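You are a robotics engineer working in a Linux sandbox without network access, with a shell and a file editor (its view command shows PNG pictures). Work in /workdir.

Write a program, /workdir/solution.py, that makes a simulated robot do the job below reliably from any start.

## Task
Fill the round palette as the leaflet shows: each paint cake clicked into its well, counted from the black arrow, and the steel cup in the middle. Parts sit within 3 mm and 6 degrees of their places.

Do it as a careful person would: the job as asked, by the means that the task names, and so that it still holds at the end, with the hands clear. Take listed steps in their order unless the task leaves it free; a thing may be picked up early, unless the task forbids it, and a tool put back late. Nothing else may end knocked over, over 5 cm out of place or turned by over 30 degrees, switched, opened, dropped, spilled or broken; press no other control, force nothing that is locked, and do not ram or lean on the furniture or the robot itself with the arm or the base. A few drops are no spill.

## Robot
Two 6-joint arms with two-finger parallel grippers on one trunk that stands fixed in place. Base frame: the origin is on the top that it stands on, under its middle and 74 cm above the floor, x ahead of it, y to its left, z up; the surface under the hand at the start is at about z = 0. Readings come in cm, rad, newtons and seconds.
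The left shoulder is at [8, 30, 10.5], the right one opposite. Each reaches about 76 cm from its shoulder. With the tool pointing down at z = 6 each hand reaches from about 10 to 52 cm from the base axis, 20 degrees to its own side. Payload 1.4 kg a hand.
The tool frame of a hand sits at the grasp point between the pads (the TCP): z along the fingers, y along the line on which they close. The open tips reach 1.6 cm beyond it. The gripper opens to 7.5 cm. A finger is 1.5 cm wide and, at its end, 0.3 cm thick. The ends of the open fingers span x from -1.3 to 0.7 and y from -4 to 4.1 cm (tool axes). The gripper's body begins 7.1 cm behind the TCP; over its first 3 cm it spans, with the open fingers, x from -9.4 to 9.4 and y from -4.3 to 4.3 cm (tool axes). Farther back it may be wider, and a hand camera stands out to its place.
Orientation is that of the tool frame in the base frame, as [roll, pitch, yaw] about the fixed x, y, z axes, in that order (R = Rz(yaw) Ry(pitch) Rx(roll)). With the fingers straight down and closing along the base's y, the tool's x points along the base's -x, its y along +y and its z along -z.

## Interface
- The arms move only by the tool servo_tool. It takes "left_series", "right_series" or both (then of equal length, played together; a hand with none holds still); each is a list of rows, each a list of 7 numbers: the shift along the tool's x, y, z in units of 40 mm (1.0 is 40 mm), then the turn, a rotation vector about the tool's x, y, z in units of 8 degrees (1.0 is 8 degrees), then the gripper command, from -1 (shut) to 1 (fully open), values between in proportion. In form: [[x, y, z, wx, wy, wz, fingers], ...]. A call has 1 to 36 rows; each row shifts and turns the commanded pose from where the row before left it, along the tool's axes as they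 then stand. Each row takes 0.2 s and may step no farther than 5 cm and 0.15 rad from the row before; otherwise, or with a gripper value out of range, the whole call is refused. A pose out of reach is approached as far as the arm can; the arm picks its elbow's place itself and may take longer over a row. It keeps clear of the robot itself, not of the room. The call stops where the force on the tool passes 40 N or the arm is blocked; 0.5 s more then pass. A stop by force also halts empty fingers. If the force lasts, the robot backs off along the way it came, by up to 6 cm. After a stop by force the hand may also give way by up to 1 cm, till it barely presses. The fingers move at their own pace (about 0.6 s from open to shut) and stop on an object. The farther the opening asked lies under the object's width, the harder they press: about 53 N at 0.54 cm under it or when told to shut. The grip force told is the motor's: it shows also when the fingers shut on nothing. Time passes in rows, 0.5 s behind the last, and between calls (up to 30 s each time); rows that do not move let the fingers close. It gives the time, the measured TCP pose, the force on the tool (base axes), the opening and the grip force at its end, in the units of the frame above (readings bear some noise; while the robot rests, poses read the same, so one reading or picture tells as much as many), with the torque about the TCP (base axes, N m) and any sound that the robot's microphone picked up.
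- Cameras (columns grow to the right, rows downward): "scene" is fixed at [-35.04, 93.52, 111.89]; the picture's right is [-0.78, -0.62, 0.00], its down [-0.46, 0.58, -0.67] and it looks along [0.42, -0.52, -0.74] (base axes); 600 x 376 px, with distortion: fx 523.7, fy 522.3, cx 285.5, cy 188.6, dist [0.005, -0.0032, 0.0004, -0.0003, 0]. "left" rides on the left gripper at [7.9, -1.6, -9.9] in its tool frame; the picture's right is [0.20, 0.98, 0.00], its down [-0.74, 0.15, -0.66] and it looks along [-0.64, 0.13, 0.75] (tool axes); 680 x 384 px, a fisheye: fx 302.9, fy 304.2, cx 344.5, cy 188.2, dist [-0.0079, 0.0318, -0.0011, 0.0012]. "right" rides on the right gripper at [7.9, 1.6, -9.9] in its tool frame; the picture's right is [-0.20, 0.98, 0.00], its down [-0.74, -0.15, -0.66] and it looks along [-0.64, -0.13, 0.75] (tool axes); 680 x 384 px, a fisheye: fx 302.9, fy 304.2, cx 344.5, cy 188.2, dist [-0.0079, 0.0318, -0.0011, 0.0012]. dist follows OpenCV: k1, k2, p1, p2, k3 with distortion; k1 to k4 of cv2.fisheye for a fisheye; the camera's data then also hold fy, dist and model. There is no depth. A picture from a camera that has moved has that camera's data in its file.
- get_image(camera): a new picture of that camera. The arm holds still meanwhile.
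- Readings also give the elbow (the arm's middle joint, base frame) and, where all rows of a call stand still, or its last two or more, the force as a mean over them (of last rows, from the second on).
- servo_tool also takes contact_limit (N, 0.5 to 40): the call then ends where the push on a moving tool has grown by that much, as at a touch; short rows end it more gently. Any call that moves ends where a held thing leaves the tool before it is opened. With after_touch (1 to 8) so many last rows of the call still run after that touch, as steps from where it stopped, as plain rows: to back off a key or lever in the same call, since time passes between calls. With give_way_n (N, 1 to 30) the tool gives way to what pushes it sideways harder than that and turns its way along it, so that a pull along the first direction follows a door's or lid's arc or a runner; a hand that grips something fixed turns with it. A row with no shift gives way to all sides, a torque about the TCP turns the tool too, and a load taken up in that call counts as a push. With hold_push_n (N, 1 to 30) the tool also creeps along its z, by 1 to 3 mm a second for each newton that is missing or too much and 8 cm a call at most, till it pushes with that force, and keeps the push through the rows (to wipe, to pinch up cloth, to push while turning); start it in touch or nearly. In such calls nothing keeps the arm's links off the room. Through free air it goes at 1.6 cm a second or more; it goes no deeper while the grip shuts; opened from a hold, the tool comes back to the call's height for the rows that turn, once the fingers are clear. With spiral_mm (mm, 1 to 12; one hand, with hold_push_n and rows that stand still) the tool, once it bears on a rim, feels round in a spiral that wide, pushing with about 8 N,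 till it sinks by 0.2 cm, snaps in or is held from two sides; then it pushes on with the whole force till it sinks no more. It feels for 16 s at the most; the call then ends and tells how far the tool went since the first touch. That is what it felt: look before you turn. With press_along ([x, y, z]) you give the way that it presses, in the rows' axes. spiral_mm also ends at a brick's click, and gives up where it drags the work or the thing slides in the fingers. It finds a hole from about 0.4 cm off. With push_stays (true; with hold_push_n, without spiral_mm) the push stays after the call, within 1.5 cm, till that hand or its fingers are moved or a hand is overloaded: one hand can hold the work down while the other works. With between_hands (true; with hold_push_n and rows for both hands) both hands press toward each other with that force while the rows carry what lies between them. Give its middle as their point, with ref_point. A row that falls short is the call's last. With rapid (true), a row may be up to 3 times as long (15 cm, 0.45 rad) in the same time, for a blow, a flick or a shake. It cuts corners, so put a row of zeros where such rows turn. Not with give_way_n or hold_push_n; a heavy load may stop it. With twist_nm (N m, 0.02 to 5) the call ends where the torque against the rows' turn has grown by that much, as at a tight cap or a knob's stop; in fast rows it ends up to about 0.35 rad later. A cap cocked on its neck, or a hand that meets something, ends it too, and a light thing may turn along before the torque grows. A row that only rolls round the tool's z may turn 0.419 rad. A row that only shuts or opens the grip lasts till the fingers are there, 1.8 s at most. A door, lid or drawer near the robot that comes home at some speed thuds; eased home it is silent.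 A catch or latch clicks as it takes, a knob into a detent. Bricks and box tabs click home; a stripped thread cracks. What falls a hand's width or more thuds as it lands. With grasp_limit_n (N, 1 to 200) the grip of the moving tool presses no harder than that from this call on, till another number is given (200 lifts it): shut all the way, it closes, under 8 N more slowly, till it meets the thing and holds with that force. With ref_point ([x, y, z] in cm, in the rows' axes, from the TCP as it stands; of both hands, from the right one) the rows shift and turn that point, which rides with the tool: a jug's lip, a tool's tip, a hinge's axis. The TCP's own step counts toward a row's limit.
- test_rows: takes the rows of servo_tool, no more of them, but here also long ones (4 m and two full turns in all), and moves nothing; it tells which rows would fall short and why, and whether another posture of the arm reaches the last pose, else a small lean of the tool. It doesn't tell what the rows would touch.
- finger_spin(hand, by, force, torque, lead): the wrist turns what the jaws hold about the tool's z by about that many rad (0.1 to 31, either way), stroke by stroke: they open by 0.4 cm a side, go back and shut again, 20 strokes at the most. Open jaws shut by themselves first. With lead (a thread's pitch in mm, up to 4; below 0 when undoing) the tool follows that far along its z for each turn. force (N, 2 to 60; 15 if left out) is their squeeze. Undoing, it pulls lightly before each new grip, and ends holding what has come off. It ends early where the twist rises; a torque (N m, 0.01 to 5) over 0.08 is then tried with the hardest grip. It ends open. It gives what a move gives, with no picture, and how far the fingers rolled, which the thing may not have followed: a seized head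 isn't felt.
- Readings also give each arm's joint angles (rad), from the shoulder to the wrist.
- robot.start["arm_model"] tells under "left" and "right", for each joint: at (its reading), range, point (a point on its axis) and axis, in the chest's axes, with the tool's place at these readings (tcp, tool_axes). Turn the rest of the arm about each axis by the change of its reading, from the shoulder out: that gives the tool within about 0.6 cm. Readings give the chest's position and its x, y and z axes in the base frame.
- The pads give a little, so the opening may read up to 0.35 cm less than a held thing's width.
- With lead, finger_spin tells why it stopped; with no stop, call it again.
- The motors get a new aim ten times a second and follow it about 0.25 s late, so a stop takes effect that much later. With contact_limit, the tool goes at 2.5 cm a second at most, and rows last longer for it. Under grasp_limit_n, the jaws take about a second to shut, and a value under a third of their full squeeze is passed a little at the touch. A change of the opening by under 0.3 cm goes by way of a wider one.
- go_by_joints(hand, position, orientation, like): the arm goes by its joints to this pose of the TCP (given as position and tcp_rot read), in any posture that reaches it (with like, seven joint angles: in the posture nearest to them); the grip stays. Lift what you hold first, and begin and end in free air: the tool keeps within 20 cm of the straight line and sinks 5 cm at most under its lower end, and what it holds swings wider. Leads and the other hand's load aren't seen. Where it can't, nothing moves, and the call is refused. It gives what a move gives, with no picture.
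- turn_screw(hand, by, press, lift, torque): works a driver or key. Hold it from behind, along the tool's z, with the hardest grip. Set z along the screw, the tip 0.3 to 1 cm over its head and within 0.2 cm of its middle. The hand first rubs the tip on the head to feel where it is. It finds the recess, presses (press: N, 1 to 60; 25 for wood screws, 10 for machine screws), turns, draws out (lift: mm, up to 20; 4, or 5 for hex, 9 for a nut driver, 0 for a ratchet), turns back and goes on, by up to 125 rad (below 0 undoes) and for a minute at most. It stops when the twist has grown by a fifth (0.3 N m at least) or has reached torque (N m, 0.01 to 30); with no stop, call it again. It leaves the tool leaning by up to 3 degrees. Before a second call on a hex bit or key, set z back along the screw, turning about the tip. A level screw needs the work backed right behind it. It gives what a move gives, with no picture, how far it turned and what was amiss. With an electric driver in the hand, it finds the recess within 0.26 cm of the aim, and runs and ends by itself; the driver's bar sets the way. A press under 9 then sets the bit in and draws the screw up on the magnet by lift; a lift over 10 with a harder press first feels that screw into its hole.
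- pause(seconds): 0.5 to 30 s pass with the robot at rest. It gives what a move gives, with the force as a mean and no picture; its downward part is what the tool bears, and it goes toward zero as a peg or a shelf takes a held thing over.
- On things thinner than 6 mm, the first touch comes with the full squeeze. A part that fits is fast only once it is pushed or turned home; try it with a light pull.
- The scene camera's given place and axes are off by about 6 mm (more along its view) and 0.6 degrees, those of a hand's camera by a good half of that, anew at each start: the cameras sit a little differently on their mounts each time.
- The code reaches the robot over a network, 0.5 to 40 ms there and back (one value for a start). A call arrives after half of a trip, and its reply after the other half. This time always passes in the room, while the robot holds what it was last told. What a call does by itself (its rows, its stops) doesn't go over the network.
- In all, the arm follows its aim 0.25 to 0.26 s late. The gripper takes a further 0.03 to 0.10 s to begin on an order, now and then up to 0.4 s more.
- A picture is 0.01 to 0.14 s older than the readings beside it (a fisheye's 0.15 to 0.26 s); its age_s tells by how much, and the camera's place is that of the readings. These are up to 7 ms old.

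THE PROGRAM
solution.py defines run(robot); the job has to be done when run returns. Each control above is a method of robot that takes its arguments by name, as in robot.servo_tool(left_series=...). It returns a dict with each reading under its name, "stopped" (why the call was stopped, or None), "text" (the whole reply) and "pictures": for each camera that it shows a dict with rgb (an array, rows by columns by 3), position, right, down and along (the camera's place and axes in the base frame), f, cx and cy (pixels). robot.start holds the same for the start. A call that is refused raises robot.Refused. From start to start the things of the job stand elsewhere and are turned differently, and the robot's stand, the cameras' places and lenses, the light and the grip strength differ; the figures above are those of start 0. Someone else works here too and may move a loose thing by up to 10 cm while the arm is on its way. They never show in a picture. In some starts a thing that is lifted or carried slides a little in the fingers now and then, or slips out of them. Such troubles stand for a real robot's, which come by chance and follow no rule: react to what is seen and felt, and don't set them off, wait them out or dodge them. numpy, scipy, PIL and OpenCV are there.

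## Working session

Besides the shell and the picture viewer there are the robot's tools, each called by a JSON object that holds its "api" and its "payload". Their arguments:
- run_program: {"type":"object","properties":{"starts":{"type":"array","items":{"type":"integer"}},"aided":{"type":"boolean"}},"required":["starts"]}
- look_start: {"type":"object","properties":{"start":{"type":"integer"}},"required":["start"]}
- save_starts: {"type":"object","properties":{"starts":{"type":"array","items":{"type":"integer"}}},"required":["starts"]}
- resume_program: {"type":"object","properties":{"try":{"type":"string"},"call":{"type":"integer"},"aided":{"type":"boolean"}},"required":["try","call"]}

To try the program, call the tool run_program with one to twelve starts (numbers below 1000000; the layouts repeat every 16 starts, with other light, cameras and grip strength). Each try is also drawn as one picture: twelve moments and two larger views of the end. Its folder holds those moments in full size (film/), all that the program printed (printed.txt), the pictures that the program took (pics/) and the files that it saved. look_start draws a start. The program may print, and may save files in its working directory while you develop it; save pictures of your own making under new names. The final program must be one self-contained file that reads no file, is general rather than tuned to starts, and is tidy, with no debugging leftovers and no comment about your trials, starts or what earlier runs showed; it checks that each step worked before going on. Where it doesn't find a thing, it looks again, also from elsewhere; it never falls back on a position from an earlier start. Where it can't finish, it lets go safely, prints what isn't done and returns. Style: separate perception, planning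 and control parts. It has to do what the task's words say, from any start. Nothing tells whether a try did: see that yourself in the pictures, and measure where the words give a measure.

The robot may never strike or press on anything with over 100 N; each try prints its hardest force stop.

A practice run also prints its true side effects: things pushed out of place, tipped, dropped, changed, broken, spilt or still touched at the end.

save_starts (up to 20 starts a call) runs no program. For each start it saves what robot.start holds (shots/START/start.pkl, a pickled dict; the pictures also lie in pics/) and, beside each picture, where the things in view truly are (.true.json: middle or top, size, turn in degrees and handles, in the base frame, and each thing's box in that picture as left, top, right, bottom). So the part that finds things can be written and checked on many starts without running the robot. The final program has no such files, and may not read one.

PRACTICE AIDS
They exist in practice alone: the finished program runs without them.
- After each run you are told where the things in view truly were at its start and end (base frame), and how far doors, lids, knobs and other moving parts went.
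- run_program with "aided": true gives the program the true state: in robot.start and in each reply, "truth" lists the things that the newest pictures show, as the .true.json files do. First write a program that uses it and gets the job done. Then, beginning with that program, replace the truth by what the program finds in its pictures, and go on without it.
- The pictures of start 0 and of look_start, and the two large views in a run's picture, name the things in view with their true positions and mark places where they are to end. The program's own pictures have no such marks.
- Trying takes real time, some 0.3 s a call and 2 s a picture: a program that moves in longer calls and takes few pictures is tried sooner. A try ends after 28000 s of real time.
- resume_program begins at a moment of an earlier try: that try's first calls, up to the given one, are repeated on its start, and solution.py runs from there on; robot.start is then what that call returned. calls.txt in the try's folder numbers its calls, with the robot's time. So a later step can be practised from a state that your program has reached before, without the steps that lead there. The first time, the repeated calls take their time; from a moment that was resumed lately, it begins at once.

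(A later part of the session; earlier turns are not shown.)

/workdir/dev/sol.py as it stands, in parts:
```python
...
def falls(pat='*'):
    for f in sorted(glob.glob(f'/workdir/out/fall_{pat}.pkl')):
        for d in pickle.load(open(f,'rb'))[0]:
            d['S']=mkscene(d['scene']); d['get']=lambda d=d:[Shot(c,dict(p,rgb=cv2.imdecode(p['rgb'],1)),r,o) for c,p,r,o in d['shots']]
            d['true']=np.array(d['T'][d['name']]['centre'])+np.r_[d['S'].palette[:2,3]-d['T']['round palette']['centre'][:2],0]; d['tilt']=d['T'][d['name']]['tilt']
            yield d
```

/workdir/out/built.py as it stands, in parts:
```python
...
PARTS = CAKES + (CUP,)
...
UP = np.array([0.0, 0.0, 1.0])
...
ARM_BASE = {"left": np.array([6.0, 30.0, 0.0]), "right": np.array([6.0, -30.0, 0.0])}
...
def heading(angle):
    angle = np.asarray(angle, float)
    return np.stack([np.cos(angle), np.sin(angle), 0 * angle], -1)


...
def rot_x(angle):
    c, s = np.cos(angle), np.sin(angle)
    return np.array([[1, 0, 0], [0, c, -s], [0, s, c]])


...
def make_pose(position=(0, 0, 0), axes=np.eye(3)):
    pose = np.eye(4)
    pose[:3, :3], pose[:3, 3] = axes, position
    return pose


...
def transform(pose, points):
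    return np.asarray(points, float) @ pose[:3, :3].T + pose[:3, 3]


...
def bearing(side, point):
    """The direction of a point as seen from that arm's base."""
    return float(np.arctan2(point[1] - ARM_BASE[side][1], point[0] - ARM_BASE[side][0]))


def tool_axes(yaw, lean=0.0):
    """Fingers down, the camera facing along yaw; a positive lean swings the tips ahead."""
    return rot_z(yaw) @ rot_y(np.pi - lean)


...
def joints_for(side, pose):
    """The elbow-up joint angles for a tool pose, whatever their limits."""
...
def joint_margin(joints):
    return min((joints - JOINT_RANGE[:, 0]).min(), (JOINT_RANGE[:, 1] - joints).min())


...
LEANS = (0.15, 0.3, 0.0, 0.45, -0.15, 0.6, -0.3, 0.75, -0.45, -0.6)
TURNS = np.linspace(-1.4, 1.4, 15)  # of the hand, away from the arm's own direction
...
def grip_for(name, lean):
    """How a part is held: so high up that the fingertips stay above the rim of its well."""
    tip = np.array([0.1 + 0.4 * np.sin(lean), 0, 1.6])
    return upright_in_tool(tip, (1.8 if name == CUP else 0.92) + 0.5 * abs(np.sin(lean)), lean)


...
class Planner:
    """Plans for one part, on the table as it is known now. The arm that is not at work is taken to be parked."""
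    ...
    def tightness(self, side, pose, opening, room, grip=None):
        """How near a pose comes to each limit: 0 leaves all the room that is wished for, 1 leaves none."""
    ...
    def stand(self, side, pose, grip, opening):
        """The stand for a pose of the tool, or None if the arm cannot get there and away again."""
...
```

```bash
cd /workdir && cat src/d_parts.py src/d_partt.py src/d_sheet.py src/e_cal.py
```

```text
# ======================================================================
# Perception: cakes and cup
# ======================================================================

# How far the pose of a part may lie from what is expected: three shifts, three turns.
SIGHTED = (1, 1, 0.4, 0.002, 0.002, 0.002)
STANDING = (0.5, 0.5, 0.3, 0.005, 0.005, 0.005)
TUMBLED = (0.5, 0.5, 0.3, 0.1, 0.1, 0.1)


def ranked(values, share):
    """Per row, the value that this share of its known values lies below; NaN where too few are known."""
    known = np.isfinite(values).sum(1)
    value = np.sort(values, 1)[np.arange(len(values)), np.int32(share * known)]
    return np.where(known >= 0.7 * values.shape[1], value, np.nan)


def cake_scores(view, name, places, count):
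    """For each place, by how much a cake's top there looks more like that paint than its surroundings do."""
    ring = around(count)
    top = np.vstack([0 * UP, 0.85 * ring]) + CAKE_HEIGHT * UP
    beside = np.vstack([1.8 * ring, 2.2 * ring @ rot_z(np.pi / count)])
    behind = ((view.eye - places) @ beside.T < 0)[..., None]
    inside = likeness(view.colours(places[:, None] + top), name)
    rgb = view.colours(places[:, None] + beside + behind * CAKE_HEIGHT * UP)
    outside = np.maximum(likeness(rgb, name), 0.6 * ~is_ground(rgb))
    return np.nan_to_num(ranked(inside, 0.1) - (ranked(outside, 0.7) + ranked(outside, 0.88)) / 2)


def cup_scores(view, places, count):
    """For each place, how much of a thin bright rim around a dark grey mouth shows there."""
    radii = (CUP_BORE + CUP_RADIUS) / 2 + 0.13 * np.arange(-5, 6)
    rgb = view.colours(places[:, None] + radii[:, None, None, None] * around(count) + CUP_HEIGHT * UP)
    shine = np.log(rgb[..., 0] + 30) - 2 * greenness(rgb)
    before_white = likeness(rgb[6:], "white") > 0.5
    ridge = (shine[3:-3] - np.maximum(shine[:-6], shine[6:] * ~before_white)).max(0)
    votes = np.clip(ridge / 0.07 - 0.5, -0.5, 1) * (colourfulness(rgb[0]) < 0.18)
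    darkness = np.clip((125 - ranked(rgb[0, ..., 0], 0.5)) / 25, 0, 1)
    return np.nan_to_num(darkness * (1.6 * np.nansum(votes, 1) / np.maximum(np.isfinite(votes).sum(1), 0.75 * count) - 0.6))


def part_scores(view, name, places, count=16):
    return cup_scores(view, places, count) if name == CUP else cake_scores(view, name, places, count)


@dataclass
class Sighting:
    score: float
    place: np.ndarray  # the middle of the underside
    distance: float  # from the camera


def find_parts(view, names, corner, far_corner, floor, cell):
    """For each name, the likely places of that part within a stretch of the table, the best first."""
    grid = table_grid(corner, far_corner, floor, cell).reshape(-1, 3)
    grid = grid[unit(view.eye - grid)[:, 2] > 0.42]
    tops = {height: view.colours(grid + height * UP) for height in set(map(height_of, names))}
    taken = {height: np.isfinite(top[:, 0]) & (np.abs(greenness(top) - 0.2) > 0.1) | (colourfulness(top) > 0.3) for height, top in tops.items()}
    paints = {height: paint_of(top[taken[height]]) for height, top in tops.items()}
    found = {name: [] for name in names}
    for name in names:
        height = height_of(name)
        places = grid[taken[height]][np.isin(paints[height], ["black", "white"] if name == CUP else [name])]
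        places = places[part_scores(view, name, places, 4) > 0.05]
        scores = part_scores(view, name, places)
        while len(found[name]) < 3 and scores.max(initial=0) > 0.15:
            near = flat_distance(places, places[scores.argmax()]) < 2
            place = places[near & (scores > 0.8 * scores.max())].mean(0)
            doubtful = name == CUP and fit_part(view, CUP, make_pose(place), SIGHTED, 0.6).support < 0.46
            found[name].append(Sighting(scores.max() * (0.4 if doubtful else 1), place, np.linalg.norm(place - view.eye)))
            scores[near] = 0
    return {name: sorted(sightings, key=lambda sighting: -sighting.score) for name, sightings in found.items()}


def colour_edges(rgb, least):
    """An edge finder for steps of any kind in colour or brightness."""
    def find(pixels, normals, reach):
        offsets = np.arange(-reach - 1, reach + 1.01, 0.5)
        profile = sample(rgb, pixels[:, None] + offsets[:, None] * normals[:, None])
        offset, height, whole = strongest_edges(np.linalg.norm(profile[:, 2:] - profile[:, :-2], axis=2), offsets[1:-1])
        return offset, np.clip(height / least - 0.5, 0, 1), whole
    return find


# The circles of a part as its rounded edges show in a picture: radius and height.
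CAKE_CIRCLES = {"top": (1.243, 1.785), "paint": (1.245, 0.6), "foot": (1.265, 0.11)}
CUP_CIRCLES = {"top": (2.27, 3.72), "bore": (2.03, 3.72), "foot": (2.25, 0.14)}
WHITE_GLOW = 0.015


def part_edges(name, eye):
    """The contour that a part shows to an eye; both are in the part's frame."""
    circles = CUP_CIRCLES if name == CUP else CAKE_CIRCLES
    radius, top = circles["top"]
    edges = []
    for kind, (size, height) in circles.items():
        if (kind, name) != ("paint", "white") and (kind != "bore" or eye[2] > top):
            circle = circle_contour(height * UP, size + WHITE_GLOW * (name == "white"), 40, True)
            shows_whole = eye[2] > top if height == top else kind == "foot" and eye[2] < 0
            edges.append(circle[shows_whole | (((eye - circle[:, 0]) * circle[:, 2]).sum(1) > 0)])
    aside = np.arccos(radius / max(np.hypot(eye[0], eye[1]), radius))
    count = round(5 * np.sin(angle_between(eye, UP)))
    for side in heading(np.arctan2(eye[1], eye[0]) + np.array([-aside, aside])):
        edges.append(line_contour(radius * side + 0.5 * UP, radius * side + top * UP, count, side))
    return np.vstack(edges)


def slide_onto_edges(view, pose, contour, reach):
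    """The pose, shifted by up to reach across the line of sight and a little along it, where its contour meets most edges."""
    middle = pose[:3, 3]
    sight = unit(middle - view.eye)
    sideways = unit(np.cross(sight, view.pose[:3, 1]))
    across = np.array([sideways, np.cross(sight, sideways)]) * 1.3 / view.pixels_per_cm(middle)
    count = int(reach / np.linalg.norm(across[0])) + 1
    shifts = np.mgrid[-count:count + 1, -count:count + 1].reshape(2, -1).T @ across
    offsets = (view.project(middle + shifts) - view.project(middle))[:, None]
    trials = []
    for depth in (-0.4, 0, 0.4):
        pixels, normals = contour_in_view(view, shifted(pose, depth * sight), contour)
        steps = sample(view.rgb, pixels + normals + offsets) - sample(view.rgb, pixels - normals + offsets)
        strength = np.nan_to_num(np.tanh(np.linalg.norm(steps, axis=2) / 25), nan=0.35).mean(1)
        scores = strength - 0.04 * (np.linalg.norm(shifts, axis=1) / reach + abs(depth))
        trials.append((scores.max(), shifts[scores.argmax()] + depth * sight))
    return shifted(pose, max(trials, key=lambda trial: trial[0])[1])


def fit_part(view, name, expected, spread, reach):
    """Fit a part that lies within reach of where it is expected."""
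    def edges(pose):
        return part_edges(name, transform(invert(pose), view.eye))

    fit = Fit(slide_onto_edges(view, expected, edges(expected), reach))
    for pixels in (6, 5, 4, 3, 2, 1.5) if spread is TUMBLED else (2.5, 2, 1.5):
        fit = fit_contours(view, fit.pose, edges(fit.pose), colour_edges(view.rgb, 6), pixels, expected, spread)
    return fit


def shows_part(view, name, fit):
    """Whether a fit lies on edges and, for an upright cake, on the right paint."""
    if fit.seen < 15 or fit.support < 0.4:
        return False
    if name == CUP or not is_upright(fit.pose):
        return True
    shade = 0.7 if name == "white" else 1
    return (paint_of(paint_colours(view, fit.pose) / shade) == name).sum() >= 3


# ======================================================================
# Perception: a part that has fallen and may lie any way up
# ======================================================================

MASK_REACH, MASK_SHIFT = 15, 11  # in tenths of the part's radius


def pose_at(name, place, axis):
    """The pose of a part that is turned about its middle from standing at a place."""
    return make_pose(place + height_of(name) / 2 * (UP - axis), turn_onto(UP, axis))


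def place_of(name, pose):
    return pose[:3, 3] + height_of(name) / 2 * (pose[:3, 2] - UP)


def turned_over(name, pose):
    return pose @ make_pose(height_of(name) * UP, rot_x(np.pi))


def rest_height(name, tilt):
    """How far a tilted part's place lies above what it rests on."""
    return radius_of(name) * np.abs(np.sin(tilt)) + height_of(name) / 2 * (np.abs(np.cos(tilt)) - 1)


def half_sphere(rings):
    return np.array([rot_z(turn) @ rot_y(tilt) @ UP for tilt in np.linspace(0, np.pi / 2, rings + 1)
                     for turn in np.linspace(0, 2 * np.pi, 1 + round(4 * rings * np.sin(tilt)), endpoint=False)])


MASK_AXES, TRIED_AXES = half_sphere(10), half_sphere(6)


@functools.lru_cache
def outline_masks(radius, height):
    """For each of the mask axes, a map of the edges that a cylinder shows from above, with their directions."""
    size, fine = 2 * MASK_REACH + 1, 4
    masks = []
    for axis in MASK_AXES:
        points = cylinder(make_pose(-height / 2 * axis, turn_onto(UP, axis)), 0.98 * radius, height, 32)
        pixels = np.int32((points[:, 1::-1] / (1 - points[:, 2:] / 22) * 10 / radius + size / 2) * fine)
        image = np.zeros((size * fine,) * 2, np.float32)
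        cv2.fillConvexPoly(image, cv2.convexHull(pixels), 1)
        cv2.fillConvexPoly(image, pixels[32:], 2)
        edges = edge_field(cv2.resize(image, (size, size), interpolation=cv2.INTER_AREA)[..., None], 0.25)
        masks.append(edges.ravel() / np.linalg.norm(edges, axis=0).sum())
    return np.array(masks)


def edge_field(image, least):
    """Two maps that hold the edges' doubled directions, at a length of up to 1 for their strength."""
    down, across = np.gradient(image, axis=(0, 1))
    edges = np.nan_to_num(((down + 1j * across) ** 2).sum(2))
    return np.float32([edges.real, edges.imag] / (np.abs(edges) + least ** 2))


def outline_scores(view, name, places):
    """For each of some close places and each tried axis, how well the part's outline lies on edges."""
    middles, step, size = places + height_of(name) / 2 * UP, radius_of(name) / 10, MASK_REACH + MASK_SHIFT
    facing = make_pose(middles.mean(0), turn_onto(UP, view.eye - middles.mean(0)))
    patch = np.log(view.colours(transform(facing, step * table_grid((-size, -size), (size + 1, size + 1), 0, 1.0))) + 30)
    patch += 6 * (patch - patch.mean(2, keepdims=True))  # steel differs from the table by its tint alone
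    windows = np.lib.stride_tricks.sliding_window_view(edge_field(patch, 0.035), (2, 2 * MASK_REACH + 1, 2 * MASK_REACH + 1))[0]
    scores = windows.reshape(len(windows) ** 2, -1) @ outline_masks(radius_of(name), height_of(name)).T
    slack = 2 * round(0.3 / step) + 1
    scores = scores.reshape(len(windows), len(windows), -1)
    scores = 0.15 * scores + 0.85 * maximum_filter(scores, (slack, slack, 1))
    cells = np.clip(np.round(transform(invert(facing), middles)[:, :2] / step), -MASK_SHIFT, MASK_SHIFT).astype(int) + MASK_SHIFT
    return scores[..., np.abs(TRIED_AXES @ facing[:3, :3] @ MASK_AXES.T).argmax(1)][tuple(cells.T)]


def match_outline(views, name, place):
    """The best match of a part's outline near a place, in all views together: score, place and axis (either way round)."""
    places = place + 0.1 * radius_of(name) * np.mgrid[-7:8, -7:8, -3:8].reshape(3, -1).T
    scores = sum(outline_scores(view, name, places) for view in views) / len(views)
    tilts = np.arccos(TRIED_AXES[:, 2])
    scores -= 0.02 * (np.abs(np.sin(2 * tilts)) > 0.1) + 0.04 * (places[:, 2:] - rest_height(name, tilts) - place[2]) ** 2
    at, along = np.unravel_index(scores.argmax(), scores.shape)
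    return scores.max(), places[at], TRIED_AXES[along]


def body_shares(view, name, places):
    """For each place, the share of the picture around a part's middle that could be that part; NaN if it is not in view."""
    middles = places + height_of(name) / 2 * UP
    rgb = view.colours(np.hstack([middles[:, None] + 0.45 * radius_of(name) * around(6), places[:, None] + 0.9 * radius_of(name) * around(12)]))
    fitting = (colourfulness(rgb) < 0.2) & ~is_table(rgb) if name == CUP else likeness(rgb, name) > 0.4
    beside = view.colours(places[:, None] + 2 * radius_of(name) * around(12))
    on_ground = is_ground(beside).sum(1) > 0.5 * np.isfinite(beside[..., 0]).sum(1)
    return np.where(np.isfinite(rgb[:, 0, 0]) & (unit(view.eye - middles)[:, 2] > 0.4), fitting.mean(1) * on_ground, np.nan)


def skin_colours(view, pose, band, end):
    """The colours of a cake's side at one height and of one of its ends, as far as they face the camera and are in view."""
    ring = around(16)
    points = np.vstack([0.95 * CAKE_RADIUS * ring + band * UP, 0.7 * ring + end * UP])
    normals = np.vstack([ring, 0 * ring + np.sign(end - band) * UP])
    rgb = view.colours(transform(pose, points))
    return rgb[((unit(transform(invert(pose), view.eye) - points) * normals).sum(1) > 0.25) & np.isfinite(rgb[:, 0])]


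def paint_colours(view, pose):
    return skin_colours(view, pose, 1.2, CAKE_HEIGHT)


def mouth_evidence(view, pose):
    """Above zero if the cup's bright rim shows at the end that its pose says, below zero if at the other end; at most 0.3."""
    eye = transform(invert(pose), view.eye)
    if eye[2] < CUP_HEIGHT / 2:
        return -mouth_evidence(view, turned_over(CUP, pose))
    rings = np.arange(1.5, 2.4, 0.1)[:, None, None] * around(16) + CUP_HEIGHT * UP
    shine = np.log(view.colours(transform(pose, rings))[..., 0] + 30)
    rim = ranked((shine[3:].max(0) - shine[:4].min(0))[None], 0.4)[0]
    return np.nan_to_num(np.clip(5 * rim - 1, -0.5, 0.5)) * max(unit(eye)[2] - 0.4, 0)


def resemblance(views, name, pose):
    """How much (0 to about 1) the views show that part lying like this, by its edges and by its paint, pan or mouth."""
    fits = [fit_part(view, name, pose, TUMBLED, 0.5) for view in views]
    support = sum(fit.matched for fit in fits) / (sum(fit.seen for fit in fits) + 15)
    if name == CUP:
        return support + np.mean([mouth_evidence(view, fit.pose) for view, fit in zip(views, fits)])
    paint = likeness(np.vstack([paint_colours(view, fit.pose) for view, fit in zip(views, fits)]), name) > 0.4
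    pan = np.vstack([skin_colours(view, fit.pose, 0.3, 0) for view, fit in zip(views, fits)])
    fitting = np.r_[paint, (colourfulness(pan) < 0.2) & (pan.max(1) > 85)]
    return support * paint.sum() / (len(paint) + 1) * fitting.sum() / (len(fitting) + 1)


# ======================================================================
# Perception: the leaflet on its stand
# ======================================================================


def leaflet_scores(views, places):
    """For places (x, y, yaw of the lower edge's middle): how well paper lies inside the sheet's border, and table outside."""
    slope = rot_y(LEAFLET_LEAN) @ UP
    left, right = np.array([[0, 0.5, 0], [0, -0.5, 0]]) * LEAFLET_WIDTH
    border = np.vstack([line_contour(1.25 * left, 1.25 * right, 22, slope)]
                       + [line_contour(end, end + 12 * slope, 6, -unit(end)) for end in (left, right)])
    points = border[:, 0] + np.array([0.3, 1.2, -0.4, -1.5])[:, None, None] * border[:, 2]
    points = np.array([transform(make_pose([x, y, 0], rot_z(yaw)), points) for x, y, yaw in places])
    scores = 0
    for view in views:
        rgb = view.colours(points)
        table, paper = is_table(rgb), (greenness(rgb) < 0.06) & (rgb[..., 0] > 135)
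        scores += (paper[:, :2] & table[:, 2:]).sum((1, 2)) - (table[:, :2].sum((1, 2)) + paper[:, 2:].sum((1, 2))) / 4
    return scores


def find_leaflet(views, place, reach):
    """The leaflet's place, searched for within reach (x, y, yaw) of a guess, and its score."""
    for step in (np.array([1.5, 3, 0.08]), np.array([0.4, 0.6, 0.02])):
        counts = np.ceil(reach / step).astype(int)
        shifts = step * np.array(list(itertools.product(*(range(-n, n + 1) for n in counts))))
        scores = leaflet_scores(views, place + shifts) - 0.2 * np.abs(shifts).sum(1)
        place, reach = place + shifts[scores.argmax()], step
    return place, scores.max()


def leaflet_gaps(place, points):
    """Distances of points from the leaflet with its stand; zero inside it."""
    x, y, z = transform(invert(make_pose([*place[:2], 0], rot_z(place[2]))), points).T
    outside = [z * np.sin(LEAFLET_LEAN) - x * np.cos(LEAFLET_LEAN), x - LEAFLET_DEPTH, abs(y) - LEAFLET_WIDTH / 2, z - LEAFLET_HEIGHT]
    return np.linalg.norm(np.maximum(outside, 0), axis=0)


# ======================================================================
# Perception: where the hands and cameras truly are
# ======================================================================


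class Calibration:
    """A Kalman filter over the joints' offsets, the scene camera's error and the palette's place.

    Every picture of the palette tells its pose relative to a camera, and so ties these together.
    """

    SLICES = {"left": slice(0, 6), "right": slice(6, 12), "scene": slice(12, 18), "palette": slice(18, 21)}
    WRIST_SAG = 0.02

    def __init__(self, scene_pose, mounts):
        self.scene_pose, self.mounts = scene_pose, mounts
        self.state = np.zeros(21)
        self.cover = np.diag(np.square([0.025, 0.015, 0.015, 0.03, 0.03, 0.035] * 2 + [0.8] * 3 + [0.011] * 3 + [50, 50, 3]))

    def joint_errors(self, side, joints, state):
        return state[self.SLICES[side]] + np.eye(6)[3] * self.WRIST_SAG * np.sin(joints[1:4].sum())

    def true_tool(self, side, reading, state=None):
        joints = joints_for(side, reading)
        return arm_chain(side, joints + self.joint_errors(side, joints, self.state if state is None else state))[0]

    def reading_for(self, side, tool):
        joints = joints_for(side, tool)
        return arm_chain(side, joints - self.joint_errors(side, joints, self.state))[0]

    def camera(self, name, reading, state=None):
        state = self.state if state is None else state
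        if name == "scene":
            return displaced(self.scene_pose, state[self.SLICES["scene"]])
        return self.true_tool(name, reading, state) @ self.mounts[name]

    def palette(self, state=None):
        x, y, yaw = (self.state if state is None else state)[self.SLICES["palette"]]
        return make_pose([x, y, 0], rot_z(yaw))

    def relocate_palette(self, pose):
        part = self.SLICES["palette"]
        self.state[part] = pose[0, 3], pose[1, 3], yaw_of(pose)
        self.cover[part, :] = self.cover[:, part] = 0
        self.cover[part, part] = np.diag(np.square([10, 10, 0.5]))

    def update(self, name, reading, relative):
        """Take in the palette's pose relative to a camera, unless it is too far from what was expected."""
        self.cover[self.SLICES["palette"], self.SLICES["palette"]] += np.diag(np.square([0.05, 0.05, 0.003]))
        noise = np.diag(np.square([0.25, 0.25, 0.6, 0.03, 0.03, 0.015] if name == "scene" else [0.22] * 3 + [0.007] * 3))

        def miss(state):
            return difference(self.camera(name, reading, state) @ relative, self.palette(state))

        state = self.state
        for _ in range(2):
            now = miss(state)
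            slope = np.column_stack([(miss(state + 1e-4 * axis) - now) / 1e-4 for axis in np.eye(len(state))])
            surprise = now + slope @ (self.state - state)
            weight = np.linalg.inv(slope @ self.cover @ slope.T + noise)
            gain = self.cover @ slope.T @ weight
            state = self.state - gain @ surprise
        if surprise @ weight @ surprise > 36:
            return False
        self.state, self.cover = state, self.cover - gain @ slope @ self.cover
        return True
```

```bash
cd /workdir && cat exp/tail.py dev/ed.py dev/replay.py dev/summ.sh dev/show.py; ls shots | tr '\n' ' '; ls runs | tail -14 | tr '\n' ' '; df -h . | tail -1
```

```text
# ---- development logging (not part of the final program)
import pickle, traceback
class Rec:
    def __init__(s, robot):
        s.r=robot; s.log=[('start',{},robot.start)]; s.start=robot.start; s.Refused=robot.Refused; s.last=robot.start; s.T={}
        s.out=open('out.txt','w'); s.see(robot.start); s.ev=[]
    def P(s,*a): print(len(s.log)-1,*a,file=s.out,flush=True)
    def see(s,o):
        for x in o.get('truth',[]):
            n=x['name'].replace(' paint cake','').replace('steel water ','')
            if n in s.T and n!=getattr(s,'held',None) and np.linalg.norm(np.subtract(x['centre'],s.T[n]['centre']))>.45: s.P('   MOVED',n,s.T[n]['centre'],x['centre'],s.T[n].get('yaw'),x.get('yaw'),'tilt',x.get('tilt'))
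            s.T[n]=x
    def __getattr__(s,n):
        f=getattr(s.r,n)
        def g(**k):
            out=f(**k); s.log.append((n,k,out)); s.see(out)
            if 'left_position' in out:
                s.last=out; h='left' if 'left_series' in k else 'right'
                extra=[l for l in out['text'].split('\n') if not l.startswith(('left','right','chest','t:','stops so far'))]
                if extra or 'hold_push_n' in k or np.linalg.norm(out[h+'_ft_force'])>14: s.P('   call',h,'t',out['t'],k.get('hold_push_n',''),'F',out[h+'_ft_force'],'w',out[h+'_grip_width'],extra)
            elif n=='test_rows' and 'every row is in reach' not in out['text']: s.P('   test',out['text'][:200])
            return out
        return g
def run(robot):
    np.set_printoptions(precision=2,suppress=True,linewidth=220)
    r=Rec(robot); r.held=None; G=globals(); P=r.P
    def tpal(): T=r.T; return make_pose([*T['round palette']['centre'][:2],0],rot_z(np.radians(T['round palette']['yaw']+90)))
    def tr(n): return ('true',r.T[n]['centre'],'tilt',r.T[n]['tilt']) if n in r.T else ()
    def hook(o,n,after=None,before=None):
        f=o[n] if isinstance(o,dict) else getattr(o,n)
        def g(*a,**k):
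            if before: before(*a)
            out=f(*a,**k)
            if after: after(out,*a)
            return out
        o.__setitem__(n,g) if isinstance(o,dict) else setattr(o,n,g)
    def step(n):
        def b(j,*a):
            nm=a[0] if a and isinstance(a[0],str) else j.load and j.load.name; r.held=j.load and j.load.name
            P('==',n,nm,'t',r.last['t'],*((j.scene.place(nm),*tr(nm)) if n=='pick' else ()))
        hook(Job,n,before=b)
    for n in ('pick','insert','press','set_down','survey','check_all'):
        if hasattr(Job,n): step(n)
    hook(Job,'go_above',lambda s,j,n,st,*a: P('  stand',*((s.side,'lean %.2f turn %.2f cost %.2f'%(lean_of(s.grip),wrap(yaw_of(s.pose)+np.pi-bearing(s.side,s.pose[:3,3])),s.cost),s.hover[:3,3]-s.pose[:3,3],'err',difference(j.arms.tool(s.side),s.hover)[:3]) if s else (None,))))
    def shows(ok,v,n,f):
        P('  fit',n,f.pose[:3,3],f.pose[:3,2],f.seen,'%.2f'%f.support,ok,*tr(n)); r.ev.append(('fit',len(r.log)-1,n,v.pose,f.pose,f.support,ok))
    hook(G,'shows_part',shows)
    def pal(o,v,*a):
        d=difference(o[0].pose,job.scene.palette); r.ev.append(('pal',len(r.log)-1,None,v.pose,o[0].pose,o[0].support,o[1]))
        if o[0].seen: P('  pal',d[:3],np.degrees(d[3:]),o[0].seen,'%.2f'%o[0].support,o[1])
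    hook(G,'find_palette',pal)
    def seat(s,j,h,n):
        if s is not None and j.load:
            e=(invert(s)@j.arms.tool(h)@j.load.pose)
            P('  rel',e[:3,3],*(('true',transform(invert(tpal()),r.T[n]['centre'])-seat_of(n)-height_of(n)/2*UP,r.T[n]['tilt']) if n in r.T else ()))
    hook(Job,'look_at_seat',seat)
    def stock(o,s,*a):
        P('  leaflet',s.leaflet,'pal',s.palette[:2,3],'%.1f'%np.degrees(yaw_of(s.palette)),'spots',len(s.bare_spots),'cal',np.degrees(s.calibration.state[:12]))
        if r.T:
            L=r.T['colour wheel leaflet']; P('  true   ',(make_pose([*L['centre'][:2],0],rot_z(np.radians(L['yaw']+90)))@make_pose([-9.65,0,0]))[:2,3],np.radians(L['yaw']+90).round(2),tpal()[:2,3],np.degrees(yaw_of(tpal())).round(1))
        P('  parts',*[f"{n}:{None if s.place(n) is None else (s.place(n)-(r.T[n]['centre'] if n in r.T else 0))[:2].round(1)}" for n in PARTS if n not in s.seated])
    hook(Scene,'take_stock',stock)
    hook(Scene,'see_fallen',lambda p,s,sh,n,*a: P('  fallen',n,len(sh),*((None,) if p is None else (transform(p,height_of(n)/2*UP),'tilt %.0f'%np.degrees(angle_between(p[:3,2],UP)))),*tr(n)))
    hook(Setback,'__init__',before=lambda e,*a: P('!! SETBACK',*a))
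    try:
        job=Job(r); job.run(); P('end t',r.last['t'],'clicked',len(job.clicked),'seated',len(job.scene.seated))
    except Exception: P(traceback.format_exc()); raise
    finally:
        for n,k,o in r.log:
            for p in o.get('pictures',{}).values(): p['rgb']=cv2.imencode('.png',np.asarray(p['rgb']))[1]
        pickle.dump((r.log,r.ev),open('log2.pkl','wb'))
def sub(f,a,b):
    f='/workdir/'+f; s=open(f).read(); assert s.count(a)>=1,a; open(f,'w').write(s.replace(a,b))
def cut(f,a,b,new):
    f='/workdir/'+f; s=open(f).read(); i=s.index(a); j=s.index(b,i+1) if b else len(s); open(f,'w').write(s[:i]+new+s[j:])
from sol import *
class End(Exception): pass
class Replay:
    class Refused(Exception): pass
    def __init__(s,name,stop=10**9):
        s.log=pickle.load(open(f'/workdir/runs/{name}/log2.pkl','rb'))[0]; s.i=0; s.stop=stop; s.start=s.get(0)
    def get(s,i):
        o=dict(s.log[i][2])
        if 'pictures' in o: o['pictures']={c:dict(p,rgb=cv2.imdecode(p['rgb'],1)) for c,p in o['pictures'].items()}
        return o
    def __getattr__(s,n):
        def g(**k):
            s.i+=1
            if s.i>s.stop or s.i>=len(s.log): raise End()
            assert s.log[s.i][0]==n,(s.i,n,s.log[s.i][0])
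            return s.get(s.i)
        return g
def replay(name,stop):
    r=Replay(name,stop); j=Job(r)
    try: j.run()
    except End: pass
    return j
#!/bin/bash
# short account of a batch of runs
cd /workdir
for d in runs/$1_start*; do echo "--- $d $(grep -h 'end t' $d/out.txt | cut -d' ' -f2-) picks $(grep -c '== pick' $d/out.txt) relays $(grep -c '== set_down' $d/out.txt) press $(grep -c '== press' $d/out.txt) surveys $(grep -c '== survey' $d/out.txt)"; grep -h "SETBACK\|MOVED \(colour\|round\|first\|second\)\|Error\|pop\|thud" $d/out.txt | cut -c1-${2:-130} | head -${3:-12}; grep "does not show in" $d/printed.txt; done
from sol import *
ims=[]; Rs={}
for a in sys.argv[1:]:
    name,I=a.split(':'); R=Rs.get(name) or Run(name); Rs={name:R}
    for i in map(int,I.split(',')):
        while not R.log[i][2].get('pictures'): i+=1
        v=R.view(i); P=[]
        for k,j,n,vp,fp,sup,ok in R.ev:
            if j==i:
                v.pose=vp
                c=part_edges(n,transform(invert(fp),v.eye)) if k=='fit' else np.vstack([PLATE_EDGE,ARROW_EDGE]+[ring_contour(n) for n in PARTS])[::2]
                P.append(v.project(transform(fp,c[:,0])))
        ims.append(cv2.putText(draw(v.raw,P,1),f'{name}:{i}',(5,15),0,.5,(255,255,0)))
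sheet(ims,'out/a.png',min(len(ims),2 if len(ims)<5 else 3))
0 1 10 11 12 13 14 15 16 17 18 19 2 3 4 5 6 7 8 9 015_start7 015_start9 016_start18 016_start32 016_start33 016_start34 016_start35 016_start37 016_start38 016_start39 016_start41 016_start45 016_start46 016_start47 /dev/vda        252G  8.7G   73G  11% /
```

```bash
cd /workdir && grep -n "blue\|survey" runs/016_start46/out.txt | cut -c1-200 | head -30; python dev/show.py 016_start46:137,152; cat dev/sol.py
```

```text
1:0 == survey None t 0.0
20:28   parts yellow:[-2.5 -0.3] orange:[-0.3 -0.2] red:[-1.5 -0.5] pink:[-0.9 -0.7] purple:[-0.5 -0.1] blue:[-1.6 -0. ] teal:[-1.3 -0.6] green:[-1.1 -0.1] brown:[-1.6 -0.3] black:[-1.5  0.3] white:[-
103:132 == pick blue t 188.1 [ 15.39 -35.81   0.3 ] true [17.0, -35.8, 0.9] tilt 0
105:135   fit blue [ 15.46 -35.91   0.19] [-0.  0.  1.] 80 0.71 True true [17.0, -35.8, 0.9] tilt 0
106:136    MOVED blue [17.0, -35.8, 0.9] [7.7, -36.2, 0.9] 5.0 2.0 tilt 0
107:137   fit blue [ 15.45 -35.92   0.2 ] [-0.  0.  1.] 82 0.04 False true [7.7, -36.2, 0.9] tilt 0
109:138 == pick blue t 196.2 [ 15.46 -35.91   0.19] true [7.7, -36.2, 0.9] tilt 0
111:141   fit blue [ 15.32 -35.89   0.19] [-0. -0.  1.] 80 0.00 False true [7.7, -36.2, 0.9] tilt 0
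113:141 == survey None t 197.7
129:172   parts blue:None teal:[-1.4 -0.7] green:[-1.  0.] brown:[-1.5 -0.6] black:[-1.5  0.1] white:[-0.7 -0.1] cup:[-2.  -0.7]
130:172 == survey None t 241.2
148:202   parts blue:None teal:[-1.3 -1. ] green:[-0.9 -0.1] brown:[-1.6 -0.6] black:[-1.5  0.2] white:[-0.6 -0. ] cup:[-2.1 -0.4]
149:202 == survey None t 292.3
163:233   fallen blue 16 None true [7.7, -36.2, 0.9] tilt 0
166:233   parts blue:None teal:[-1.4 -0.7] green:[-0.9  0. ] brown:[-1.4 -0.7] black:[-1.5  0.1] white:[-0.7 -0.2] cup:[-2.2 -0.6]
290:373 == survey None t 559.0
306:403   fallen blue 16 None true [7.7, -36.2, 0.9] tilt 0
309:403   parts blue:None
310:403 == survey None t 601.5
324:434   fallen blue 16 None true [7.7, -36.2, 0.9] tilt 0
327:434   parts blue:None
328:434 == survey None t 653.8
344:464   fallen blue 16 None true [7.7, -36.2, 0.9] tilt 0
347:464   parts blue:None
import glob,sys,types
sys.path.insert(0,'/workdir/dev')
src=''.join(open(f).read() for f in sorted(glob.glob('/workdir/src/*.py')))
open('/workdir/out/built.py','w').write(src)
sys.path.insert(0,'/workdir/out')
import built as S
from built import *
from common import start,truth,load,sheet,pickle,json
np.set_printoptions(precision=2,suppress=True,linewidth=190)
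def rpose(rep,h): return make_pose(rep[h+'_position'],Rotation.from_euler('xyz',rep[h+'_tcp_rot']).as_matrix())
def shots(run):
    T={}
    for i,(n,k,o) in enumerate(load(run)):
        if 'left_position' in o: last=o
        for x in o.get('truth',[]): T[x['name'].replace(' paint cake','').replace('steel water ','')]=x
        for c,p in o.get('pictures',{}).items(): yield i,c,p,last,dict(T)
def tpal(T): return make_pose([*T['round palette']['centre'][:2],0],rot_z(np.radians(T['round palette']['yaw']+90)))
def draw(rgb,pts,k=2,gamma=1):
    im=cv2.resize((255*(np.nan_to_num(rgb)/255.)**gamma).astype(np.uint8),None,fx=k,fy=k,interpolation=cv2.INTER_CUBIC)
    for P,col in zip(pts,[(255,0,0),(0,0,255),(0,255,255),(255,0,255)]*9):
        for u in P: cv2.circle(im,tuple(np.round(np.clip(u,-1e4,1e4)*k+(k-1)/2).astype(int).tolist()),1 if k>1 else 0,col,-1)
    return im
def true_views(run):
    """hand views with the camera pose taken from the palette fit and the palette's true pose"""
    mount={}
    for i,c,p,rep,T in shots(run):
        if c=='scene': continue
        tool=rpose(rep,c)
        if c not in mount: mount[c]=find_camera_mount(p,invert(tool)@given_camera_pose(p),rep[c+'_grip_width']).pose
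        v=View(p,tool@mount[c]); v.hide(v.silhouette([transform(tool,s) for s in gripper_solids(rep[c+'_grip_width'])],2))
        tp=tpal(T); r=find_palette(v,(15,-35),(45,35),yaw_of(tp),[],[2,2,.7,.05,.05,.1])
        if r is None or r[0].support<.55 or r[0].seen<250 or flat_distance(r[0].pose[:3,3],tp[:3,3])>4: continue
        v.pose=tp@invert(r[0].pose)@v.pose; v.tool=v.pose@invert(mount[c])
        yield i,c,v,T
def tpart(T,n): return make_pose([*T[n]['centre'][:2],T[n]['foot_top_z'][0]])
def calibrated(run):
    """all views of a run with the poses of the final calibration"""
    S=list(shots(run)); cal=Calibration(given_camera_pose([p for i,c,p,rep,T in S if c=='scene'][0]))
    for i,c,p,rep,T in S:
        if i==0 and c!='scene': cal.mounts[c]=find_camera_mount(p,invert(rpose(rep,c))@given_camera_pose(p),7.5).pose
    cal.relocate_palette(tpal(S[2][4]))
    def mk(c,p,rep):
        rd=None if c=='scene' else rpose(rep,c); v=View(p,cal.camera(c,rd)); v.rd=rd; v.rep=rep; v.raw=p['rgb']
        if rd is not None: v.tool=cal.true_tool(c,rd); v.hide(v.silhouette([transform(v.tool,s) for s in gripper_solids(rep[c+'_grip_width'])],2))
        return v
    for i,c,p,rep,T in S[:16]:
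        v=mk(c,p,rep); k=cal.palette(); r=find_palette(v,k[:2,3]-6,k[:2,3]+6,yaw_of(k),[],[2,2,.7,.05,.05,.1])
        if r and r[0].seen>300 and r[0].support>(.35 if c=='scene' else .55): cal.update(c,v.rd,r[0].pose)
    return cal,[(i,c,mk(c,p,rep),T) for i,c,p,rep,T in S]
def surveys():
    for f in sorted(glob.glob('/workdir/out/00[78]_*.pkl')):
        cal,V,T=pickle.load(open(f,'rb'))
        for i,c,v in V: v.rgb=v.rgb.astype(np.float32)
        yield f.split('start')[-1][:-4],cal,V,T
def crop(v,p,half=5,size=120):
    c=v.project(p); k=size/2/(half*v.pixels_per_cm(np.array(p)))
    return cv2.warpAffine(np.clip(np.nan_to_num(v.rgb),0,255).astype(np.uint8),np.array([[k,0,size/2-k*c[0]],[0,k,size/2-k*c[1]]]),(size,size),flags=cv2.INTER_CUBIC)
class Run:
    """a dev log: pictures by call number, with truth and the fits that the program made"""
    def __init__(s,name):
        s.log,s.ev=pickle.load(open(f'/workdir/runs/{name}/log2.pkl','rb')); s.T=[]; s.rep=[]; T={}; s.name=name
        for n,k,o in s.log:
            if 'left_position' in o: last=o
            for x in o.get('truth',[]): T[x['name'].replace(' paint cake','').replace('steel water ','')]=x
            s.T.append(dict(T)); s.rep.append(last)
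        s.cal=calibration_from({c:s.shot(0,c) for c in ('scene','left','right')})
    def shot(s,i,c=None):
        P=s.log[i][2]['pictures']; c=c or list(P)[0]; p=dict(P[c]); p['rgb']=cv2.imdecode(p['rgb'],1)
        return Shot(c,p,{h:rpose(s.rep[i],h) for h in MIRROR},{h:s.rep[i][h+'_grip_width'] for h in MIRROR})
    def view(s,i,pose=None):
        sh=s.shot(i); v=Scene(s.cal).view(sh); v.raw=sh.picture['rgb']; v.cam=sh.camera
        if pose is not None: v.pose=pose
        if sh.camera!='scene': v.tool=v.pose@invert(s.cal.mounts[sh.camera])
        return v
def overlay(v,n,pose,h=70,k=2,raw=False):
    P=v.project(transform(pose,part_edges(n,transform(invert(pose),v.eye))[:,0])); c=np.int32(P.mean(0))
    im=np.pad(v.raw if raw else np.clip(np.nan_to_num(v.rgb),0,255),((h,h),(h,h),(0,0)))
    return draw(im[c[1]:c[1]+2*h,c[0]:c[0]+2*h],[P-c+h],k)
def stored_views(pat='*'):
    for f in sorted(glob.glob(f'/workdir/out/views_{pat}.pkl')):
        for i,shot,pose,stretch,cell,seated,pal,leaf,T,mounts in pickle.load(open(f,'rb')):
            v=View(shot.picture,pose)
            if shot.camera in MIRROR: v.hide(v.silhouette([transform(pose@invert(mounts[shot.camera]),s) for s in gripper_solids(shot.openings[shot.camera])],2))
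            yield f.split('views_')[1][:-4],i,shot,v,stretch,cell,seated,pal,leaf,T
def tum(pat='tum*'):
    return [d for f in sorted(glob.glob(f'/workdir/out/{pat}.pkl')) for d in pickle.load(open(f,'rb'))]
def tview(d):
    v=View(d['pic'],d['pose']); v.raw=d['pic']['rgb']; v.hide(np.unpackbits(d['hid']).reshape(384,680)); return v
def mkscene(d):
    c=Calibration.__new__(Calibration); c.__dict__.update(d['cal']); s=Scene(c); s.__dict__.update({k:v for k,v in d.items() if k!='cal'})
    s.sightings={n:[Sighting(*x) for x in L] for n,L in d['sightings'].items()}; return s
def falls(pat='*'):
    for f in sorted(glob.glob(f'/workdir/out/fall_{pat}.pkl')):
        for d in pickle.load(open(f,'rb'))[0]:
            d['S']=mkscene(d['scene']); d['get']=lambda d=d:[Shot(c,dict(p,rgb=cv2.imdecode(p['rgb'],1)),r,o) for c,p,r,o in d['shots']]
            d['true']=np.array(d['T'][d['name']]['centre'])+np.r_[d['S'].palette[:2,3]-d['T']['round palette']['centre'][:2],0]; d['tilt']=d['T'][d['name']]['tilt']
            yield d
```

View /workdir/out/a.png

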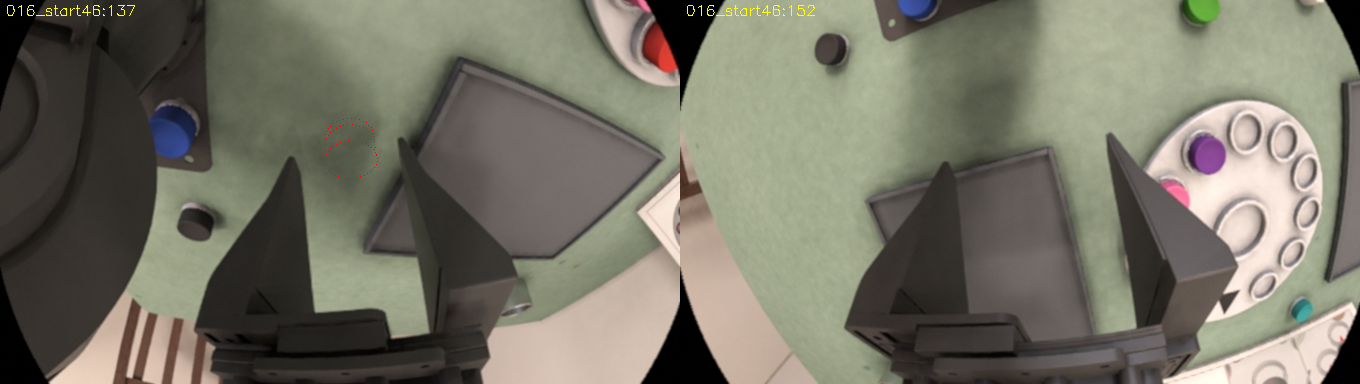

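```bash
cd /workdir && cp -r src out/src_016 && cat > dev/t_foot.py <<'E'
from sol import *
d=next(falls()); sc=d['S']; sc.sightings={n:[] for n in PARTS}; sc.seated=set(); sc.calibration.state[:12]=0
old=S.arm_spheres
def flat(side,tool,op):
    l,h=old(side,tool,op); l=l.copy(); l[:4]=l[4]; return l,h
def best(pl,p,leans,rolls,turns):
    b=(9,)
    for lean,roll,turn in itertools.product(leans,rolls,turns):
        g=grip_for('blue',lean); axes=tool_axes(bearing('right',p)+turn,lean)@rot_x(roll)
        pose=make_pose(p+1.2*UP-axes@transform(g,1.2*UP),axes)
        if joint_margin(joints_for('right',pose))<0: continue
        t=pl.tightness('right',pose,4.8,.8).max()
        if t<b[0] and t<1 and pl.stand('right',pose,g,4.8): b=(round(t,2),lean,roll,round(turn,1))
    return b
for nm,f,leans,rolls,turns in [('now',old,LEANS,[0],TURNS),('flat',flat,LEANS,[0],TURNS),('flat-.75',flat,LEANS+(-.75,-.82),[0],TURNS),('turn2',flat,LEANS+(-.75,),[0],np.linspace(-2,2,21)),('roll',flat,LEANS+(-.75,),[0,.2,-.2],TURNS),('roll.35',flat,LEANS+(-.75,),[.35,-.35],TURNS)]:
    S.arm_spheres=f; pl=Planner(sc,'blue'); print(nm)
    for a in (-1.3,0,1.0):
        print('  ',a,*[f"{r}:{best(pl,ARM_BASE['right']+r*heading(a),leans,rolls,turns)}".replace('np.float64','').replace(' ','') for r in (5.5,6.4,7.5,8.5,10,11.5)])
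E
python dev/t_foot.py; grep -h "MOVED" runs/01[0-6]_*/out.txt | grep -v "tilt [1-9]" | head -0; ls runs | wc -l
```

```text
now
   -1.3 5.5:(9,) 6.4:(9,) 7.5:(9,) 8.5:(9,) 10:((0.9),-0.6,0,(0.6)) 11.5:((0.52),-0.6,0,(0.4))
   0 5.5:(9,) 6.4:((0.71),-0.6,0,(-0.8)) 7.5:((0.3),-0.6,0,(-0.8)) 8.5:((0.0),-0.45,0,(-0.8)) 10:((0.0),-0.15,0,(-0.8)) 11.5:((0.0),0.0,0,(-0.8))
   1.0 5.5:(9,) 6.4:(9,) 7.5:((0.91),-0.6,0,(-1.0)) 8.5:((0.6),-0.6,0,(-1.0)) 10:((0.26),-0.6,0,(-0.8)) 11.5:((0.0),0.0,0,(-0.6))
flat
   -1.3 5.5:((0.92),-0.45,0,(-0.8)) 6.4:((0.6),-0.6,0,(-0.8)) 7.5:((0.23),-0.45,0,(-0.8)) 8.5:((0.0),-0.45,0,(-0.8)) 10:((0.0),-0.15,0,(-0.8)) 11.5:((0.0),0.0,0,(-0.8))
   0 5.5:((0.92),-0.45,0,(-0.8)) 6.4:((0.6),-0.6,0,(-0.8)) 7.5:((0.23),-0.45,0,(-0.8)) 8.5:((0.0),-0.45,0,(-0.8)) 10:((0.0),-0.15,0,(-0.8)) 11.5:((0.0),0.0,0,(-0.8))
   1.0 5.5:((0.92),-0.45,0,(-0.8)) 6.4:((0.6),-0.6,0,(-0.8)) 7.5:((0.23),-0.45,0,(-0.8)) 8.5:((0.0),-0.45,0,(-0.8)) 10:((0.0),-0.15,0,(-0.8)) 11.5:((0.0),0.0,0,(-0.8))
flat-.75
   -1.3 5.5:((0.89),-0.82,0,(-0.6)) 6.4:((0.58),-0.82,0,(-0.8)) 7.5:((0.23),-0.45,0,(-0.8)) 8.5:((0.0),-0.45,0,(-0.8)) 10:((0.0),-0.15,0,(-0.8)) 11.5:((0.0),0.0,0,(-0.8))
   0 5.5:((0.89),-0.82,0,(-0.6)) 6.4:((0.58),-0.82,0,(-0.8)) 7.5:((0.23),-0.45,0,(-0.8)) 8.5:((0.0),-0.45,0,(-0.8)) 10:((0.0),-0.15,0,(-0.8)) 11.5:((0.0),0.0,0,(-0.8))
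   1.0 5.5:((0.89),-0.82,0,(-0.6)) 6.4:((0.58),-0.82,0,(-0.8)) 7.5:((0.23),-0.45,0,(-0.8)) 8.5:((0.0),-0.45,0,(-0.8)) 10:((0.0),-0.15,0,(-0.8)) 11.5:((0.0),0.0,0,(-0.8))
turn2
   -1.3 5.5:((0.92),-0.45,0,(-0.8)) 6.4:((0.59),-0.75,0,(-0.8)) 7.5:((0.23),-0.45,0,(-0.8)) 8.5:((0.0),-0.45,0,(-0.8)) 10:((0.0),-0.15,0,(-0.8)) 11.5:((0.0),0.0,0,(-0.8))
   0 5.5:((0.92),-0.45,0,(-0.8)) 6.4:((0.59),-0.75,0,(-0.8)) 7.5:((0.23),-0.45,0,(-0.8)) 8.5:((0.0),-0.45,0,(-0.8)) 10:((0.0),-0.15,0,(-0.8)) 11.5:((0.0),0.0,0,(-0.8))
   1.0 5.5:((0.92),-0.45,0,(-0.8)) 6.4:((0.59),-0.75,0,(-0.8)) 7.5:((0.23),-0.45,0,(-0.8)) 8.5:((0.0),-0.45,0,(-0.8)) 10:((0.0),-0.15,0,(-0.8)) 11.5:((0.0),0.0,0,(-0.8))
roll
   -1.3 5.5:((0.61),-0.75,0.2,(-0.6)) 6.4:((0.29),-0.75,0.2,(-0.6)) 7.5:((0.0),-0.45,0.2,(-0.6)) 8.5:((0.0),-0.3,0.2,(-0.8)) 10:((0.0),0.0,0.2,(-0.6)) 11.5:((0.0),0.15,0.2,(-1.4))
   0 5.5:((0.61),-0.75,0.2,(-0.6)) 6.4:((0.29),-0.75,0.2,(-0.6)) 7.5:((0.0),-0.45,0.2,(-0.6)) 8.5:((0.0),-0.3,0.2,(-0.8)) 10:((0.0),0.0,0.2,(-0.6)) 11.5:((0.0),0.15,0.2,(-1.4))
   1.0 5.5:((0.61),-0.75,0.2,(-0.6)) 6.4:((0.29),-0.75,0.2,(-0.6)) 7.5:((0.0),-0.45,0.2,(-0.6)) 8.5:((0.0),-0.3,0.2,(-0.8)) 10:((0.0),0.0,0.2,(-0.6)) 11.5:((0.0),0.15,0.2,(-1.4))
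roll.35
   -1.3 5.5:((0.38),-0.6,0.35,(-0.4)) 6.4:((0.05),-0.6,0.35,(-0.4)) 7.5:((0.0),-0.6,0.35,(-0.8)) 8.5:((0.0),-0.6,0.35,(-1.4)) 10:((0.0),-0.6,0.35,(-1.4)) 11.5:((0.0),0.6,0.35,(-1.2))
   0 5.5:((0.38),-0.6,0.35,(-0.4)) 6.4:((0.05),-0.6,0.35,(-0.4)) 7.5:((0.0),-0.6,0.35,(-0.8)) 8.5:((0.0),-0.6,0.35,(-1.4)) 10:((0.0),-0.6,0.35,(-1.4)) 11.5:((0.0),0.6,0.35,(-1.2))
   1.0 5.5:((0.38),-0.6,0.35,(-0.4)) 6.4:((0.05),-0.6,0.35,(-0.4)) 7.5:((0.0),-0.6,0.35,(-0.8)) 8.5:((0.0),-0.6,0.35,(-1.4)) 10:((0.0),-0.6,0.35,(-1.4)) 11.5:((0.0),0.6,0.35,(-1.2))
74
```

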